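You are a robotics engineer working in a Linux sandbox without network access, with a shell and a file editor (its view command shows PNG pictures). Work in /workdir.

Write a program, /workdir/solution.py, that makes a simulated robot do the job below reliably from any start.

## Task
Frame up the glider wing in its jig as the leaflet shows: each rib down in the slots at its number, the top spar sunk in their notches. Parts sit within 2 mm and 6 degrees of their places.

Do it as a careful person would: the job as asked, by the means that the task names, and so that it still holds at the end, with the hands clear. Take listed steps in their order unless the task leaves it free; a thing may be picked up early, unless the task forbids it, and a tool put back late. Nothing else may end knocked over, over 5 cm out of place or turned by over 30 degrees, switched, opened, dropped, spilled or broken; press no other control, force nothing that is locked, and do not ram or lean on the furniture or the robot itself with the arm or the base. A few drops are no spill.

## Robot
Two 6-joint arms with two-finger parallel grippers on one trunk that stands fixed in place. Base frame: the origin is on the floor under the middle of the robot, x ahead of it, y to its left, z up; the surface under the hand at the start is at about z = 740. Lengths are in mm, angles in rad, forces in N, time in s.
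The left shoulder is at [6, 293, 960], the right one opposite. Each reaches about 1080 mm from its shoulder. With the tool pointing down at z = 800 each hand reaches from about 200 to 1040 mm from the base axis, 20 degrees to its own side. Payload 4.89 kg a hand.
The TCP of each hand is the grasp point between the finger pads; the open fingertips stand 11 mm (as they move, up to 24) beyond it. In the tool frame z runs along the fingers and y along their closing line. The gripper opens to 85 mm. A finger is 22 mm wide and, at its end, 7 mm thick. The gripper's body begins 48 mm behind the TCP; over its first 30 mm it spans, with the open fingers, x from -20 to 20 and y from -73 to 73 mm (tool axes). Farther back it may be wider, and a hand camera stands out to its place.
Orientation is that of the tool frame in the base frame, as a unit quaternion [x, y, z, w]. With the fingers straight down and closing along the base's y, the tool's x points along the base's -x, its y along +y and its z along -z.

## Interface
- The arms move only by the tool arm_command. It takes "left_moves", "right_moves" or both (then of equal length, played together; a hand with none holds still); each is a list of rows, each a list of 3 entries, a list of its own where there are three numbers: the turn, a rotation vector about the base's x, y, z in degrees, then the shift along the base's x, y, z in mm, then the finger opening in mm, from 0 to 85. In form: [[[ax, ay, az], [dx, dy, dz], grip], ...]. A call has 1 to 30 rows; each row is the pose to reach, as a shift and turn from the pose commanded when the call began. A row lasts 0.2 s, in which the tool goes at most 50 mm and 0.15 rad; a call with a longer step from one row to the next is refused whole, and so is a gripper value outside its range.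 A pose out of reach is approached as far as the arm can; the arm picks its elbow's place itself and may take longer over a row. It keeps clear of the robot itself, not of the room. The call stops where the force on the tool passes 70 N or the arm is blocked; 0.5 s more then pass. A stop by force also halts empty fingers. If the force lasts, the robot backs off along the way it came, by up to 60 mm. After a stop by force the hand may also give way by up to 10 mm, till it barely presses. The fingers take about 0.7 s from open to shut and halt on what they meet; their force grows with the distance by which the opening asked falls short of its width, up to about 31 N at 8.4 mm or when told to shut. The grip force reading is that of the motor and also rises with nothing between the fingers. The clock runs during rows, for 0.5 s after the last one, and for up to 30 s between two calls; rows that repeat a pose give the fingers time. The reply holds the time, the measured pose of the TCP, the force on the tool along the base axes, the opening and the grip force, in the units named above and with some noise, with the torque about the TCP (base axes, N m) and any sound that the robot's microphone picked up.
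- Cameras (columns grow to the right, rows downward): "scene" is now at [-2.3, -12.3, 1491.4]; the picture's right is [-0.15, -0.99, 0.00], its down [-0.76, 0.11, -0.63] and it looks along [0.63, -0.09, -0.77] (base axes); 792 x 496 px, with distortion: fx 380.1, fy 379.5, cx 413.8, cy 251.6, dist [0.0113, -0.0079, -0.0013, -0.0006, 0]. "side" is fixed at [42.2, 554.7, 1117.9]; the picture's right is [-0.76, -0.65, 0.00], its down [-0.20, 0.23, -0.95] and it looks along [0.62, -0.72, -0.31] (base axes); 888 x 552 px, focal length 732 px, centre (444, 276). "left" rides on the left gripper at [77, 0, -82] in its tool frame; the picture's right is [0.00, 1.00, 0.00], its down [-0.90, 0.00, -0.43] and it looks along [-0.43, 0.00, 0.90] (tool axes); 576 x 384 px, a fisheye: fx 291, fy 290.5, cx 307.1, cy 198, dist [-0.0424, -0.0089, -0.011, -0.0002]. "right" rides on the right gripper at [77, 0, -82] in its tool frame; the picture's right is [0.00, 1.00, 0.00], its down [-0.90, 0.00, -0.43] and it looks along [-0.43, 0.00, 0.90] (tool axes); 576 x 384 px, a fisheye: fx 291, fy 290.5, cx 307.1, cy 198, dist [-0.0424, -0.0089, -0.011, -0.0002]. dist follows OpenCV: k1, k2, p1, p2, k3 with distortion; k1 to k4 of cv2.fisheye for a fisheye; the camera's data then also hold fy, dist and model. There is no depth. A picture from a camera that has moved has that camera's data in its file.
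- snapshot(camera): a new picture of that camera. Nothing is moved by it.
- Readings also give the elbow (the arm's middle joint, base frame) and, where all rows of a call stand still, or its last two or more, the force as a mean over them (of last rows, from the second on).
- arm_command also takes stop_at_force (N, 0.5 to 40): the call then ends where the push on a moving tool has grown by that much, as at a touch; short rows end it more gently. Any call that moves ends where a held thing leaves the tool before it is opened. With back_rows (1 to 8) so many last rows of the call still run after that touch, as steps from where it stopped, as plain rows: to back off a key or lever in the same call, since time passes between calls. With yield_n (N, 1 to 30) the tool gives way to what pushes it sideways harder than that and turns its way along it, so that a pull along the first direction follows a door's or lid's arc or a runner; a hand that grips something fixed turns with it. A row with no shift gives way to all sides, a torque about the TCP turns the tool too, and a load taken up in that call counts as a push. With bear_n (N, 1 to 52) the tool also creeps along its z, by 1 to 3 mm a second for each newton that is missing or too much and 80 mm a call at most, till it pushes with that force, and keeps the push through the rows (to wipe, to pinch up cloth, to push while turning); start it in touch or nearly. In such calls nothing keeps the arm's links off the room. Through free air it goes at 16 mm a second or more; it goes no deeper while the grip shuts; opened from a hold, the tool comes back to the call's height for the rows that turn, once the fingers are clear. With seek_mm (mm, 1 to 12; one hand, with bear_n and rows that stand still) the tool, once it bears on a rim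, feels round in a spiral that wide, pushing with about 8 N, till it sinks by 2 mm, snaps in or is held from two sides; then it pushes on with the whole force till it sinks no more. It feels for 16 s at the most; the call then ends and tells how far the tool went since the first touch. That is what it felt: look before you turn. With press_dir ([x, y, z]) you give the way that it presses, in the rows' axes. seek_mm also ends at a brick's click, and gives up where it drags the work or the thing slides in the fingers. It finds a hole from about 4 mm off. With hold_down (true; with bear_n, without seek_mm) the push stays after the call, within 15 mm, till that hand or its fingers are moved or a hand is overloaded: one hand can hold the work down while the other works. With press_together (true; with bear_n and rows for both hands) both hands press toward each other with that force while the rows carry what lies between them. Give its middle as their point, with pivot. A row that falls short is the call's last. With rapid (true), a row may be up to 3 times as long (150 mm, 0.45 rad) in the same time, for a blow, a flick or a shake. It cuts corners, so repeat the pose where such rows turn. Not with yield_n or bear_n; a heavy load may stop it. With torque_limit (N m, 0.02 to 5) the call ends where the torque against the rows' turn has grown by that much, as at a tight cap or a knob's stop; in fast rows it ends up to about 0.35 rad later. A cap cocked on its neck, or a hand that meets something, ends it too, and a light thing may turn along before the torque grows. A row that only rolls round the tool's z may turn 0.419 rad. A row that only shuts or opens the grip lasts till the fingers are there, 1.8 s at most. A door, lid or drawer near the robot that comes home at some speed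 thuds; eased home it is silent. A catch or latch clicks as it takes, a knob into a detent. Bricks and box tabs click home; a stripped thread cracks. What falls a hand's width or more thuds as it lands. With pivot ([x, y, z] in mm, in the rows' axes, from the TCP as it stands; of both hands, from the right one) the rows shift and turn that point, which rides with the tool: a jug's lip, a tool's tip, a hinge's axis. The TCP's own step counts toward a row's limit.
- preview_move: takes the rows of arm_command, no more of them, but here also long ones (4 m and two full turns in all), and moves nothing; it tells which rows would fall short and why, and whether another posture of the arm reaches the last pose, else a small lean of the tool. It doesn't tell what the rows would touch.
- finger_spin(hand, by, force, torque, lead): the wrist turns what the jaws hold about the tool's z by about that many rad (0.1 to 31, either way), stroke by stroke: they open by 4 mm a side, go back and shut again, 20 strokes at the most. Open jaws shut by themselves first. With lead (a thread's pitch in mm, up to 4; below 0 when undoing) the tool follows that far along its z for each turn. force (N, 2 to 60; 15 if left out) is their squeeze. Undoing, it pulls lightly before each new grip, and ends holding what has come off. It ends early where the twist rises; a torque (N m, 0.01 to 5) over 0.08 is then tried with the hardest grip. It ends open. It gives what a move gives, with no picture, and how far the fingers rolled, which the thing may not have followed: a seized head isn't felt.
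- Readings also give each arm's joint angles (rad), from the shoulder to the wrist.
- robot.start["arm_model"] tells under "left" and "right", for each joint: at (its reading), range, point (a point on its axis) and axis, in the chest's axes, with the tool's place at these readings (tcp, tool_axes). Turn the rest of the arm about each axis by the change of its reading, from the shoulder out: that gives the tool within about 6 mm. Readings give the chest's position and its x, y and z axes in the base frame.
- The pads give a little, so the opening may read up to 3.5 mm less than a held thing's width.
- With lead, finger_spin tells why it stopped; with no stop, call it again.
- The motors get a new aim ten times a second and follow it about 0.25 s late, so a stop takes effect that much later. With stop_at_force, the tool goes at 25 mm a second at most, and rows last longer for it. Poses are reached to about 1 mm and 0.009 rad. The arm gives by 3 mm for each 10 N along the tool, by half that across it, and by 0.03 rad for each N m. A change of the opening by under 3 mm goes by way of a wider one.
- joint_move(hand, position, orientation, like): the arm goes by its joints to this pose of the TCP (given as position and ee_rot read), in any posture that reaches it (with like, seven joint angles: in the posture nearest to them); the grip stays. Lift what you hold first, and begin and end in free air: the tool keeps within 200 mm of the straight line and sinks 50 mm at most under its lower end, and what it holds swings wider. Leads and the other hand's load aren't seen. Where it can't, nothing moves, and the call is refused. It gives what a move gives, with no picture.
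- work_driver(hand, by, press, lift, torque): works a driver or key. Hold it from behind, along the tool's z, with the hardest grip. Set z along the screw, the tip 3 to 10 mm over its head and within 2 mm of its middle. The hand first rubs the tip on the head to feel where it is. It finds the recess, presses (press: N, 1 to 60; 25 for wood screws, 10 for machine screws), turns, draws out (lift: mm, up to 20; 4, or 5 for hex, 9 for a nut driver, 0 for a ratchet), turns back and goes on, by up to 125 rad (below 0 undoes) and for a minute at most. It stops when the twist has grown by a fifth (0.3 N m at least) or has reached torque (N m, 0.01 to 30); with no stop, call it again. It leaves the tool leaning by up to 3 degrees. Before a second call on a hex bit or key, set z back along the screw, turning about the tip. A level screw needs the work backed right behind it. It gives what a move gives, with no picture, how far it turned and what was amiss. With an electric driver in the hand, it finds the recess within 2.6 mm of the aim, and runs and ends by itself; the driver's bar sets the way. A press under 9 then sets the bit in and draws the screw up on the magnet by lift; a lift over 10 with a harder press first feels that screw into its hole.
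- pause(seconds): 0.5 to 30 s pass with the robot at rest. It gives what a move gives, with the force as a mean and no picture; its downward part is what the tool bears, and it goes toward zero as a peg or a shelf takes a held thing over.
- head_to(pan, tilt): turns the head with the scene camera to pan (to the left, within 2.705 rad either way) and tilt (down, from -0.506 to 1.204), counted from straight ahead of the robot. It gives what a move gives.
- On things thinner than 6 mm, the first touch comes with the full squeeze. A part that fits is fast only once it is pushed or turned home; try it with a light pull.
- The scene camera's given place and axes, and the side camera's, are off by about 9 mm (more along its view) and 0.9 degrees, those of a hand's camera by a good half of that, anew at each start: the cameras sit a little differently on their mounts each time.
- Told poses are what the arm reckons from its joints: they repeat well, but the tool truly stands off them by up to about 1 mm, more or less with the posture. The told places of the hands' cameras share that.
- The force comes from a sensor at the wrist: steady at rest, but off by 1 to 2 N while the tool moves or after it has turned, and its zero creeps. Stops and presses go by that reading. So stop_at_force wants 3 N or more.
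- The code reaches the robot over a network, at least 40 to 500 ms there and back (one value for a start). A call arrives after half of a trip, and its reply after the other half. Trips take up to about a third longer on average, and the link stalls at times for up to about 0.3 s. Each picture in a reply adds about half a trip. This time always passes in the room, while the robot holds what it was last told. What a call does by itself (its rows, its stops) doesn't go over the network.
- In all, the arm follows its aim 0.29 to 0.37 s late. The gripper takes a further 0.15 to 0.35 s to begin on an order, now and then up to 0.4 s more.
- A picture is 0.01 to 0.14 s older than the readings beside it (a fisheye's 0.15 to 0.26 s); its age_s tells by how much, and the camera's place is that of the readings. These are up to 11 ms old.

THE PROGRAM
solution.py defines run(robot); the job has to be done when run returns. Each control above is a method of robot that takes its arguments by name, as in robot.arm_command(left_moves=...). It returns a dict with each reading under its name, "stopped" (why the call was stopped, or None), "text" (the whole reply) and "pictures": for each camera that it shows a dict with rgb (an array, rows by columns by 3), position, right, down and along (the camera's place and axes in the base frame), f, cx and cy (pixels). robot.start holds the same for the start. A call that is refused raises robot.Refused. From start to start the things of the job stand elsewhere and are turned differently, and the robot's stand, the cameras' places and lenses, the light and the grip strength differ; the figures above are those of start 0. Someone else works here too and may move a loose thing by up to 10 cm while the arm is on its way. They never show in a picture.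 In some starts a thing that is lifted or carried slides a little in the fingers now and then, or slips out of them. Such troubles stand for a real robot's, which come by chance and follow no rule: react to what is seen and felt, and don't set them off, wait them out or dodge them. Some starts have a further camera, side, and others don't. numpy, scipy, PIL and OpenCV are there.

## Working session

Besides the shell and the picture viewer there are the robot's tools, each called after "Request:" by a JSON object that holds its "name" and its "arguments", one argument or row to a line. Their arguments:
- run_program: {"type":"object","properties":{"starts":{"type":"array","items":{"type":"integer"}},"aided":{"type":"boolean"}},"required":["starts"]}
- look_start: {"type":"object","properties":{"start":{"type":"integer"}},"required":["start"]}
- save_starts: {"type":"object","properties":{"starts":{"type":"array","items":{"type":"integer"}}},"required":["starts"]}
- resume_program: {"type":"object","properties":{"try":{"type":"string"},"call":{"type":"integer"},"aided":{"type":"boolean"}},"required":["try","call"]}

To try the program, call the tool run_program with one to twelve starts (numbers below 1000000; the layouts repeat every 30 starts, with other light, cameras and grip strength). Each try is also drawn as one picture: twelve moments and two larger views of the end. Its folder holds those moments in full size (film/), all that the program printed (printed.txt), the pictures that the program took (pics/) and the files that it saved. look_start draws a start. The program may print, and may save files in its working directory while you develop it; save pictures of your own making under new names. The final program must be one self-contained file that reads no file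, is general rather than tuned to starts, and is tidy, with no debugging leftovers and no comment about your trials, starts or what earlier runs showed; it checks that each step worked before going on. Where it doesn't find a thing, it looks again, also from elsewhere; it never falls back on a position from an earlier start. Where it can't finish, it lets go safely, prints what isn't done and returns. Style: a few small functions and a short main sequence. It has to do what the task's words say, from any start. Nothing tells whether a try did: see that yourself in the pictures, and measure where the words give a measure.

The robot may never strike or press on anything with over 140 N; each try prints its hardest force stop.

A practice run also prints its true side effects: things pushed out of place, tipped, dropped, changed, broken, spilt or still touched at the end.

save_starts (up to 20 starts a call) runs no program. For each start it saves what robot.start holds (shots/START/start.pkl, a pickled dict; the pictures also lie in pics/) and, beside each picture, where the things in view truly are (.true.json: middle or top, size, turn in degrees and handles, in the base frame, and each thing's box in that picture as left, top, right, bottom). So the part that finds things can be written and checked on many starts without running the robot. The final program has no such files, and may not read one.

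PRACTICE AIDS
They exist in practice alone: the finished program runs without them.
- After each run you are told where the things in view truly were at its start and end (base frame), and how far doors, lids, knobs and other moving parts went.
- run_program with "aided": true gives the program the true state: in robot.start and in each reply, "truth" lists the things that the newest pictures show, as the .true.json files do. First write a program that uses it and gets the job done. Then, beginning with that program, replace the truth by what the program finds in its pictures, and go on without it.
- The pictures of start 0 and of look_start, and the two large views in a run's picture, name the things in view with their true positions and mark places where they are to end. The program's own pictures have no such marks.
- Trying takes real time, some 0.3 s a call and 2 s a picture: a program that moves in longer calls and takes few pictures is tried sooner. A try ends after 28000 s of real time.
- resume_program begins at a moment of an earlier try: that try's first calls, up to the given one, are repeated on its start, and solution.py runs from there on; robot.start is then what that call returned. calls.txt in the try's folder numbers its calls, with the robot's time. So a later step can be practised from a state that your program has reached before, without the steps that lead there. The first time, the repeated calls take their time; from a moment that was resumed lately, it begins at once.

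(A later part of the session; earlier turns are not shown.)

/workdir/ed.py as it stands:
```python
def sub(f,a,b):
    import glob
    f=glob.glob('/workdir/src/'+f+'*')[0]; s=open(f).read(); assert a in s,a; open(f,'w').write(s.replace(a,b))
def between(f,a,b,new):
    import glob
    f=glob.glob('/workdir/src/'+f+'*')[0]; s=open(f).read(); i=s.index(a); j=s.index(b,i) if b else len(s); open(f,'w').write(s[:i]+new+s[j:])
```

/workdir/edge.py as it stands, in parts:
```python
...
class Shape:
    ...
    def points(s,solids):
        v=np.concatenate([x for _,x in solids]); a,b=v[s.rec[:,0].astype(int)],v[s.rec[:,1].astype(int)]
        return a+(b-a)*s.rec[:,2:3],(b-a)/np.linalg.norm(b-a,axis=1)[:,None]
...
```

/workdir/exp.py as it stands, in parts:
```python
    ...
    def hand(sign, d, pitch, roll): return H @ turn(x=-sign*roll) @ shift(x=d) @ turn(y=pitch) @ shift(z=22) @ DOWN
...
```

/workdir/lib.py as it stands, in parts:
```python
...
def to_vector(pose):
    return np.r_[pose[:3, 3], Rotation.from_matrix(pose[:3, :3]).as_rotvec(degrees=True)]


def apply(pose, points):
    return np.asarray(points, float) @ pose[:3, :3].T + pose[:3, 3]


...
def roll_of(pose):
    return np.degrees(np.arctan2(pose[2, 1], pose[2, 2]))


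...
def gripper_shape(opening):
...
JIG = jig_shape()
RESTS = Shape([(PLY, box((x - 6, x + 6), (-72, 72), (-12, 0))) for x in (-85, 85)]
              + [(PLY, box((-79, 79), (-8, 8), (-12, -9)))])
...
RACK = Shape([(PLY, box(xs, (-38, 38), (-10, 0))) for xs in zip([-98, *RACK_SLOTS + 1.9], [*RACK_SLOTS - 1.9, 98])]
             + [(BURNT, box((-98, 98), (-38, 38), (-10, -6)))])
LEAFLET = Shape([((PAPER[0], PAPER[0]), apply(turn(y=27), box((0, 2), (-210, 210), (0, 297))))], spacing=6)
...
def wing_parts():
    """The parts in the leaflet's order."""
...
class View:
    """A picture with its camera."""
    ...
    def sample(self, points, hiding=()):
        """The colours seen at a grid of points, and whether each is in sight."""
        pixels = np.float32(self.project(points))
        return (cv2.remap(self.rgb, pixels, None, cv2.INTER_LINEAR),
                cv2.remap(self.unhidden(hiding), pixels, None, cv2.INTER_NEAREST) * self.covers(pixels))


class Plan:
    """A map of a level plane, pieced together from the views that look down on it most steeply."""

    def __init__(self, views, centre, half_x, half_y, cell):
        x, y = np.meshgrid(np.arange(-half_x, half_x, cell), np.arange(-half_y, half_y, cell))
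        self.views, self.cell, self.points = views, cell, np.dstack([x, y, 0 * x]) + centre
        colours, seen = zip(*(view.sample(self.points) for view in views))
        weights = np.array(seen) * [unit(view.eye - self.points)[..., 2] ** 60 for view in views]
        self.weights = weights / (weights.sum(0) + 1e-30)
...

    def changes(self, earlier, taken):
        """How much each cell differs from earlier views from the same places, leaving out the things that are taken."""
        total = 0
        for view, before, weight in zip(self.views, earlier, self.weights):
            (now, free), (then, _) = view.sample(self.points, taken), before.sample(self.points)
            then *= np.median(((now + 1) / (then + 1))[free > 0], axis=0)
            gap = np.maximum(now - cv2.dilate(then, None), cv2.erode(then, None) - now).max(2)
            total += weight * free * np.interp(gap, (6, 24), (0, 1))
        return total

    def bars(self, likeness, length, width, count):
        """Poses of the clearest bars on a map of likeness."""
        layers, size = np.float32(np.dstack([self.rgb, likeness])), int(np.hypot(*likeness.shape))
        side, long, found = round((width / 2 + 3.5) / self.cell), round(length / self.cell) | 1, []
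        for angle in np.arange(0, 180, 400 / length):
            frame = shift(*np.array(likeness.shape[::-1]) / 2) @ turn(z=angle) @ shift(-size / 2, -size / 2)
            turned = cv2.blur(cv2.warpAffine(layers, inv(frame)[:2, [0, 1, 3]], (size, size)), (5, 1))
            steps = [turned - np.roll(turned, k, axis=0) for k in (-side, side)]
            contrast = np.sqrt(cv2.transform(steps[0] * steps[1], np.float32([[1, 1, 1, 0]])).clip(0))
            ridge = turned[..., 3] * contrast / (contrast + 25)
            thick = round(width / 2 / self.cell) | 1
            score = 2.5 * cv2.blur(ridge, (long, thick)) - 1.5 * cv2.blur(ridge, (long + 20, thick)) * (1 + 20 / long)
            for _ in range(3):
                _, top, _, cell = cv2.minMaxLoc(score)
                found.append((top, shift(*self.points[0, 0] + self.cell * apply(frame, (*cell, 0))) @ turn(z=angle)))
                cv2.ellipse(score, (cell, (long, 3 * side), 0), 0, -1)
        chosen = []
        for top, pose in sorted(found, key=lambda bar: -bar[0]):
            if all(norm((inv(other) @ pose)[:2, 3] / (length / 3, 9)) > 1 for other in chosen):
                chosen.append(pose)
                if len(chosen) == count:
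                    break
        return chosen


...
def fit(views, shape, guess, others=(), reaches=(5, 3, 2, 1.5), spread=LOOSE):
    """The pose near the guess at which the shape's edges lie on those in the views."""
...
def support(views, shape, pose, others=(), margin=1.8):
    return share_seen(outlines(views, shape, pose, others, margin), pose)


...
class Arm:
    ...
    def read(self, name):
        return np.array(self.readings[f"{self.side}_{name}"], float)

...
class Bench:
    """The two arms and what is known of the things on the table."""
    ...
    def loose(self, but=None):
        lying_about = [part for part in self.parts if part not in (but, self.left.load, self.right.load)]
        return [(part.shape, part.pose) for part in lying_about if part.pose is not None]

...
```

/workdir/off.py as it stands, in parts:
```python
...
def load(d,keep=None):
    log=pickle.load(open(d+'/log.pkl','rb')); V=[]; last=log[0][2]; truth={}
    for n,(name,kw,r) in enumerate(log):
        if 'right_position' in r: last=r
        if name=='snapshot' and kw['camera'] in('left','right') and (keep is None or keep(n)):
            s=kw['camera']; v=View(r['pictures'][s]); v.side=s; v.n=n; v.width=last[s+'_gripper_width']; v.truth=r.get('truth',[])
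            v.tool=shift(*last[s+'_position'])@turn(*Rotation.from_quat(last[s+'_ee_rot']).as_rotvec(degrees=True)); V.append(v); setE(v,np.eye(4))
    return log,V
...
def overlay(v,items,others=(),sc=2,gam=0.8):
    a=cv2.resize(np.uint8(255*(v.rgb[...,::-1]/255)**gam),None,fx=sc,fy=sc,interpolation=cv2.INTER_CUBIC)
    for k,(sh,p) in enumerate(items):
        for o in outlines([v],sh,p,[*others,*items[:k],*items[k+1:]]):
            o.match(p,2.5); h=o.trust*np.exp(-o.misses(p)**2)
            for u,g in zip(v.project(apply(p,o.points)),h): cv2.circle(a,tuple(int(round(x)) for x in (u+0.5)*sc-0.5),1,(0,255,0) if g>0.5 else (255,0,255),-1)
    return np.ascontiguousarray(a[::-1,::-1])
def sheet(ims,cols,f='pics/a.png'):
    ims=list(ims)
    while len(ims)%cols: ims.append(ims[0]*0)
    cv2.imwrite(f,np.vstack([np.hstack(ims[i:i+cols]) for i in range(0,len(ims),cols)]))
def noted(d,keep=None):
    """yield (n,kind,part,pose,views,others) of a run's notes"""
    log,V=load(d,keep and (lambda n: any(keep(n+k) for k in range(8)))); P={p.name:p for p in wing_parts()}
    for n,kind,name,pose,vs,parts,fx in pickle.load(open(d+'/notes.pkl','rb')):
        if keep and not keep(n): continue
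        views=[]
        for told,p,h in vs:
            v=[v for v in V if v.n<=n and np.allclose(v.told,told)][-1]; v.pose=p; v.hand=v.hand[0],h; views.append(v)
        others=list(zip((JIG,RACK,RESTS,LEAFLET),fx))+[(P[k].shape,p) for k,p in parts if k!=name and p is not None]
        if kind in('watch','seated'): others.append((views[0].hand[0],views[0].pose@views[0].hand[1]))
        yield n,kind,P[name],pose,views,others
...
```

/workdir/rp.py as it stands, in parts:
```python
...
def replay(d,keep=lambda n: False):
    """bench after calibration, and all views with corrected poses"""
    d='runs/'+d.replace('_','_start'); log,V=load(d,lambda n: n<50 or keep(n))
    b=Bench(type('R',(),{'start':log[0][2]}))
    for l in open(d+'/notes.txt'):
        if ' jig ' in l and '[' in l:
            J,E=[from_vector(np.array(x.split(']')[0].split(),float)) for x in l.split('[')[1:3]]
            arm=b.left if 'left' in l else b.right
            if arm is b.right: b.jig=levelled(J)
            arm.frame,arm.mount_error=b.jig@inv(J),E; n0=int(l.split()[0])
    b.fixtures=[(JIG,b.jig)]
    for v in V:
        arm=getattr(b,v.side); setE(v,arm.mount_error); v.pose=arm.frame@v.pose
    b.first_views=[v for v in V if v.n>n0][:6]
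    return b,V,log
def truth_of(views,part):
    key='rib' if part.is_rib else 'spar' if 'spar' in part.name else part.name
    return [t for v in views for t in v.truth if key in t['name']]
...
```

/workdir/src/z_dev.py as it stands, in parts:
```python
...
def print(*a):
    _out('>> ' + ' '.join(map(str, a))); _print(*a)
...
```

View /workdir/pics/a.png

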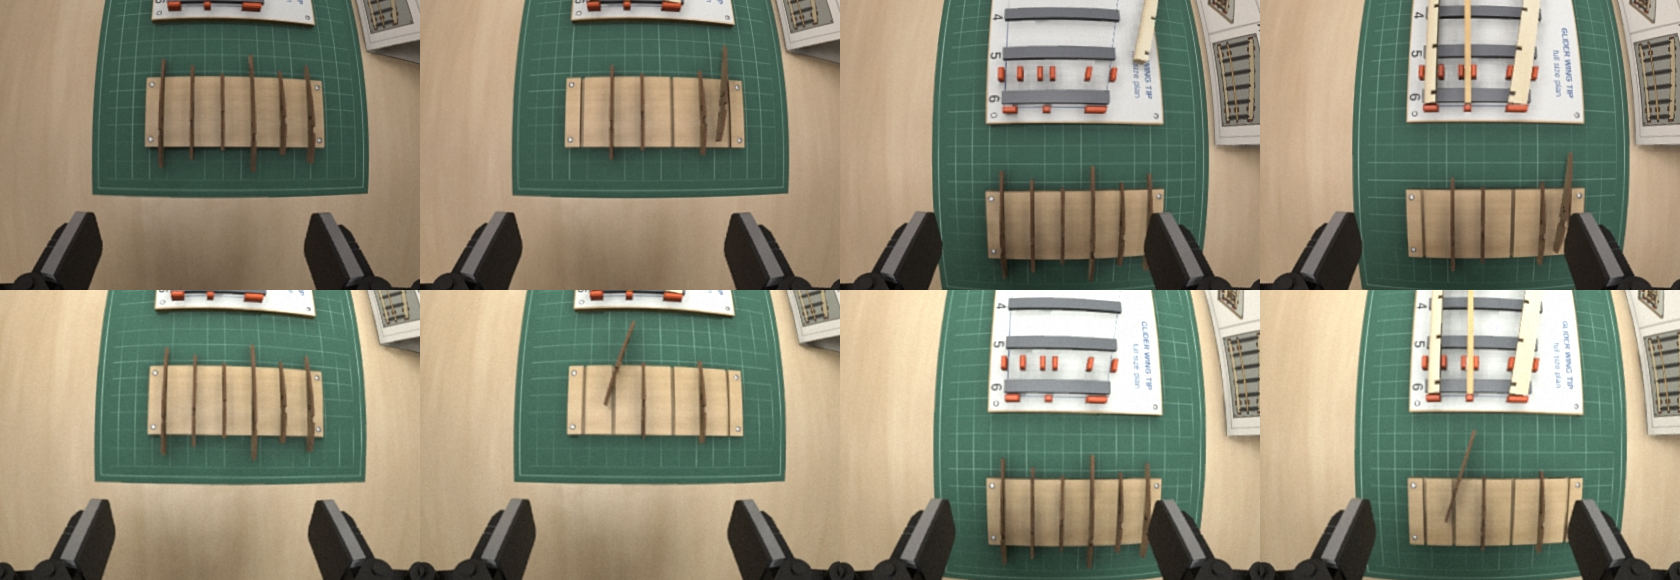

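```bash
cd /workdir && cp -r src src_014 && cat > mkcases.py <<'E'
from rp import *
os.makedirs('cases',exist_ok=True)
def pack(v): return dict(rgb=np.uint8(v.rgb),focal=v.focal,centre=v.centre,dist=v.dist,told=v.told,pose=v.pose,hand=v.hand[1],width=v.width)
for d in sys.argv[1:]:
    D='runs/'+d.replace('_','_start'); L=open(D+'/notes.txt').read().split('\n'); ev=[]; pend=None
    for l in L:
        if l.startswith('>>') and 'slipped' in l: pend=l[3:].split(':')[0]
        if pend and ' fixtures ' in l: ev.append((int(l.split()[0]),pend)); pend=None
    if not ev: continue
    b,V,log=replay(d,lambda k:any(n-14<k<=n+16 for n,_ in ev)); N=pickle.load(open(D+'/notes.pkl','rb'))
    P={p.name:p for p in wing_parts()}
    for n,name in ev:
        now=[v for v in V if n-14<v.n<=n][-6:]; nt=[x for x in N if x[0]>n][0]; part=P[name]
        known=[apply(p,P[k].middle) for k,p in nt[5] if p is not None and k!=name]
        T=truth_of(now,part); t=max(T,key=lambda t:min(norm(t['centre']-c) for c in known))
        close=[]
        for x in N:
            if n<x[0]<=n+16 and x[1]=='confirm' and x[2]==name:
                close.append((x[3],[pack([v for v in V if v.n<=x[0] and np.allclose(v.told,told)][-1]) for told,_,_ in x[4]]))
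        pickle.dump(dict(name=name,jig=b.jig,first=[pack(v) for v in b.first_views],now=[pack(v) for v in now],parts=nt[5],first_parts=N[0][5],fx=nt[6],truth=t,close=close),open(f'cases/{d}_{n}.pkl','wb'))
        print(d,n,name,t['centre'],t['size'],t['yaw'],t['tilt'],len(close))
E
OMP_NUM_THREADS=1 python3 mkcases.py 013_86 014_61 014_63 014_64 014_66 014_70 014_74 014_89
```

```text
013_86 267 rib 6 [604.0, -320.0, 751.0] [3.0, 84.0, 21.0] 63.0 90 1
014_61 103 bottom spar [653.0, -153.0, 764.0] [270.0, 6.0, 6.0] -86.0 33 1
014_61 237 rib 2 [606.0, -385.0, 751.0] [3.0, 120.0, 21.0] -109.0 90 1
014_61 264 rib 2 [596.0, -344.0, 753.0] [3.0, 120.0, 21.0] 95.0 90 1
014_61 373 rib 4 [628.0, -402.0, 755.0] [3.0, 102.0, 21.0] 0.0 0 1
014_61 425 rib 5 [653.0, -215.0, 777.0] [3.0, 93.0, 21.0] -91.0 8 1
014_61 479 rib 6 [650.0, -337.0, 747.0] [3.0, 84.0, 21.0] 90.0 95 1
014_63 103 bottom spar [614.0, 11.0, 763.0] [270.0, 6.0, 6.0] -50.0 90 1
014_63 182 rib 1 [625.0, -93.0, 777.0] [3.0, 129.0, 21.0] -59.0 1 1
014_63 284 rib 4 [620.0, -256.0, 753.0] [3.0, 102.0, 21.0] -96.0 90 1
014_63 366 rib 5 [604.0, -165.0, 771.0] [3.0, 93.0, 21.0] -89.0 0 1
014_64 66 leading edge [555.0, -90.0, 765.0] [270.0, 13.0, 14.0] -90.0 110 3
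014_66 66 leading edge [550.0, -43.0, 761.0] [270.0, 13.0, 14.0] -51.0 131 1
014_70 94 bottom spar [591.0, -90.0, 766.0] [270.0, 6.0, 6.0] -92.0 1 1
014_70 232 rib 3 [614.0, -64.0, 771.0] [3.0, 111.0, 21.0] -90.0 0 1
014_70 263 rib 4 [585.0, -310.0, 760.0] [3.0, 102.0, 21.0] -17.0 0 3
014_74 167 rib 2 [625.0, -12.0, 768.0] [3.0, 120.0, 21.0] 180.0 90 1
014_74 234 rib 3 [698.0, -328.0, 760.0] [3.0, 111.0, 21.0] -7.0 0 3
014_89 203 rib 3 [669.0, -264.0, 747.0] [3.0, 111.0, 21.0] 89.0 105 1
014_89 302 rib 4 [609.0, -115.0, 771.0] [3.0, 102.0, 21.0] -90.0 0 3
014_89 372 rib 5 [615.0, -204.0, 768.0] [3.0, 93.0, 21.0] 0.0 90 3
014_89 492 top spar [628.0, 8.0, 773.0] [270.0, 6.0, 6.0] -16.0 90 1
```

```bash
cd /workdir && cat > cs.py <<'E'
from rp import *
def unpack(d,g=1):
    v=View.__new__(View); v.rgb=np.float32(d['rgb']*g); v.light=255*(v.rgb/255)**1.4; v.focal,v.centre,v.dist,v.told,v.pose=[d[k] for k in('focal','centre','dist','told','pose')]
    v.fisheye=True; v.hand=gripper_shape(round(d['width'])),d['hand']; return v
ST=pickle.load(open('shots/0/start.pkl','rb'))
def case(f):
    c=pickle.load(open(f,'rb')); b=Bench(type('R',(),{'start':ST})); b.jig=c['jig']; b.fixtures=list(zip((JIG,RACK,RESTS),c['fx'])); b.leaflets=[(LEAFLET,p) for p in c['fx'][3:]]
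    b.first_views=[unpack(v) for v in c['first']]
    for p,(k,pose) in zip(b.parts,c['first_parts']): p.pose=p.first_pose=pose
    b.first_places=b.loose()
    for p,(k,pose) in zip(b.parts,c['parts']): p.pose=pose
    part=[p for p in b.parts if p.name==c['name']][0]; part.pose=None
    return b,part,[unpack(v) for v in c['now']],c
def d2(part,s,pose,c):
    m=apply(pose,part.middle); e=m-c['truth']['centre']
    return f"{'T' if norm(e)<5 else 'n' if norm(e)<45 else 'f'}{s:.2f}"+(f"(r{roll_of(pose):.0f})" if norm(e)<5 else f"@{m[0]:.0f},{m[1]:.0f}")
def cases(): return [f for f in sorted(glob.glob('cases/*.pkl')) if len(sys.argv)<2 or any(a in f for a in sys.argv[1:])]
E
cat > t20.py <<'E'
from cs import *
ims=[]
for f in cases():
    b,part,views,c=case(f)
    if not b.leaflets: print(f,'no leaflet'); continue
    p0=b.leaflets[0][1]
    p=fit(views,LEAFLET,p0,b.fixtures,(12,8,5,3,2),(8,8,0.1,0.02,2,3))
    print(f,to_vector(inv(b.jig)@p0),to_vector(inv(b.jig)@p),round(support(views,LEAFLET,p,b.fixtures),2))
    ims.append(overlay(views[1],[(LEAFLET,p)],b.fixtures,sc=2)[100:,:560]); ims.append(overlay(views[4],[(LEAFLET,p)],b.fixtures,sc=2)[100:,:560])
sheet(ims,3)
E
OMP_NUM_THREADS=1 python3 t20.py 70_263 74_234 61_237
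```

```text
cases/014_61_237.pkl [162.95 -92.   -20.03   0.     0.    -4.  ] [163.81 -91.4  -20.01   0.03   0.61  -4.09] 0.59
cases/014_70_263.pkl [226.01  36.94 -20.03   0.     0.     3.  ] [223.9   37.69 -20.     0.02  -0.66   2.37] 0.5
cases/014_74_234.pkl [208.04  36.71 -20.     0.     0.    -0.1 ] [197.56  36.14 -20.02  -0.     4.34   0.01] 0.53
```

View /workdir/pics/a.png

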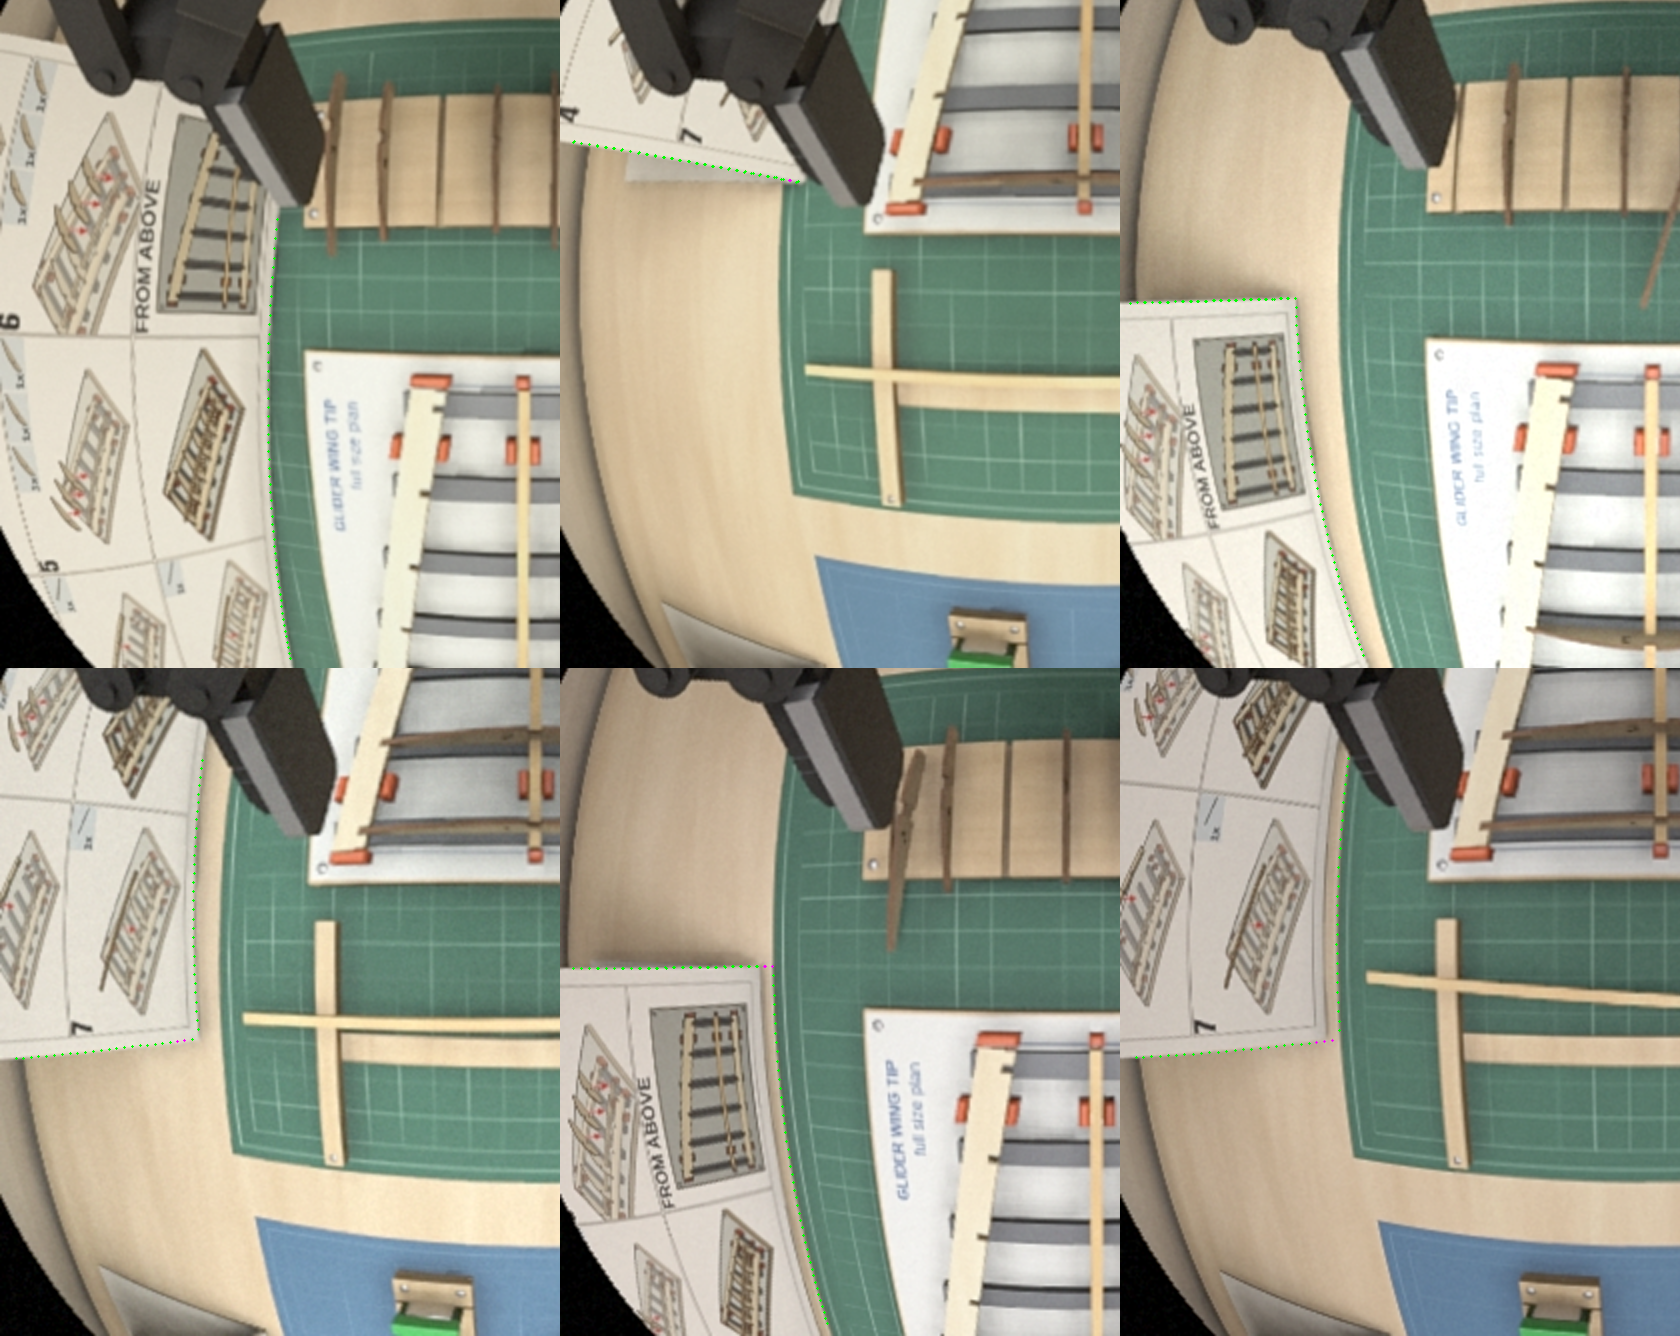

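```bash
cd /workdir && cat > t21.py <<'E'
from cs import *
ims=[]
for f in cases():
    b,part,views,c=case(f)
    plan = Plan(views, apply(b.table, (0, 0, 16)), 360, 480, 1.5)
    ch=plan.changes(b.first_views, b.first_places + b.loose(part))
    a=np.uint8(plan.rgb[...,::-1]*0.5); a[...,2]=np.maximum(a[...,2],np.uint8(255*ch.clip(0,1)))
    u=(np.array(c['truth']['centre'])-plan.points[0,0])[:2]/1.5; a=np.ascontiguousarray(a); cv2.circle(a,tuple(map(int,u)),3,(0,255,0),-1)
    a=a[60:560,130:410].copy(); cv2.putText(a,f[10:-4],(4,14),0,0.5,(0,255,255),1); ims.append(a)
sheet(ims,6)
E
OMP_NUM_THREADS=1 python3 t21.py 70_263 74_234 61_237 61_264 61_425 61_479 89_372 89_203 74_167 63_182 86_267 63_284
```

```text
(no output)
```

View /workdir/pics/a.png

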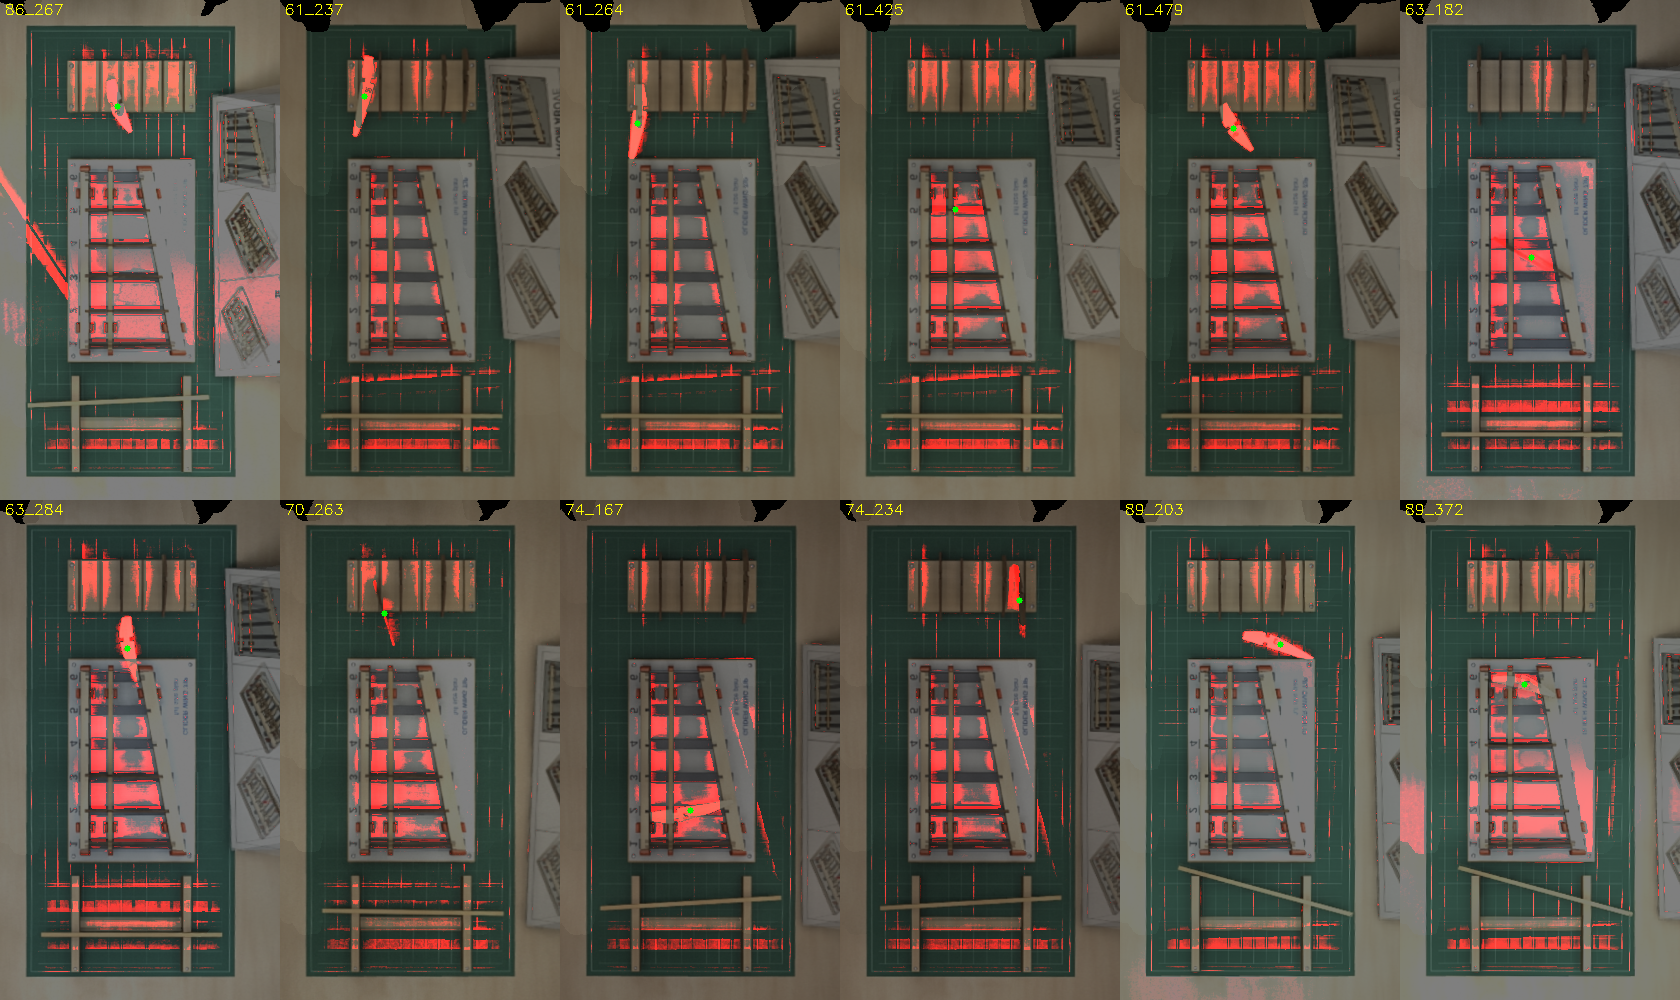

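```bash
cd /workdir && python3 - <<'E'
from ed import *
between('c_see','    def changes(','    def bars(','''    def new_edges(self, earlier, taken):
        """For each cell and each of eight directions, how clearly an edge runs there that earlier views lack."""
        total = 0
        for view, before, weight in zip(self.views, earlier, self.weights):
            (now, free), (then, _) = view.sample(self.points, taken), before.sample(self.points)
            gain = edges(now) - 1.3 * cv2.dilate(edges(then), np.ones((3, 3)))
            total += (weight * free)[..., None] * np.interp(gain, (0.02, 0.08), (0, 1))
        return total

''')
sub('c_see','class Plan:','''def edges(rgb):
    """How steeply the colour changes across each of eight directions."""
    dy, dx = np.gradient(np.log(rgb + 20), axis=(0, 1))
    return np.dstack([np.abs(np.cos(a) * dy - np.sin(a) * dx).max(2) for a in np.arange(8, dtype="f") * np.pi / 8])


class Plan:''')
E
sed -i 's/ch=plan.changes.*/ch=plan.new_edges(b.first_views, b.loose(part)).mean(2)*1.5/' t21.py
time OMP_NUM_THREADS=1 python3 t21.py 70_263 74_234 61_237 61_264 61_425 61_479 89_372 89_203 74_167 63_182 86_267 63_284
```

```text
real	0m21.348s
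user	0m21.267s
sys	0m0.524s
```

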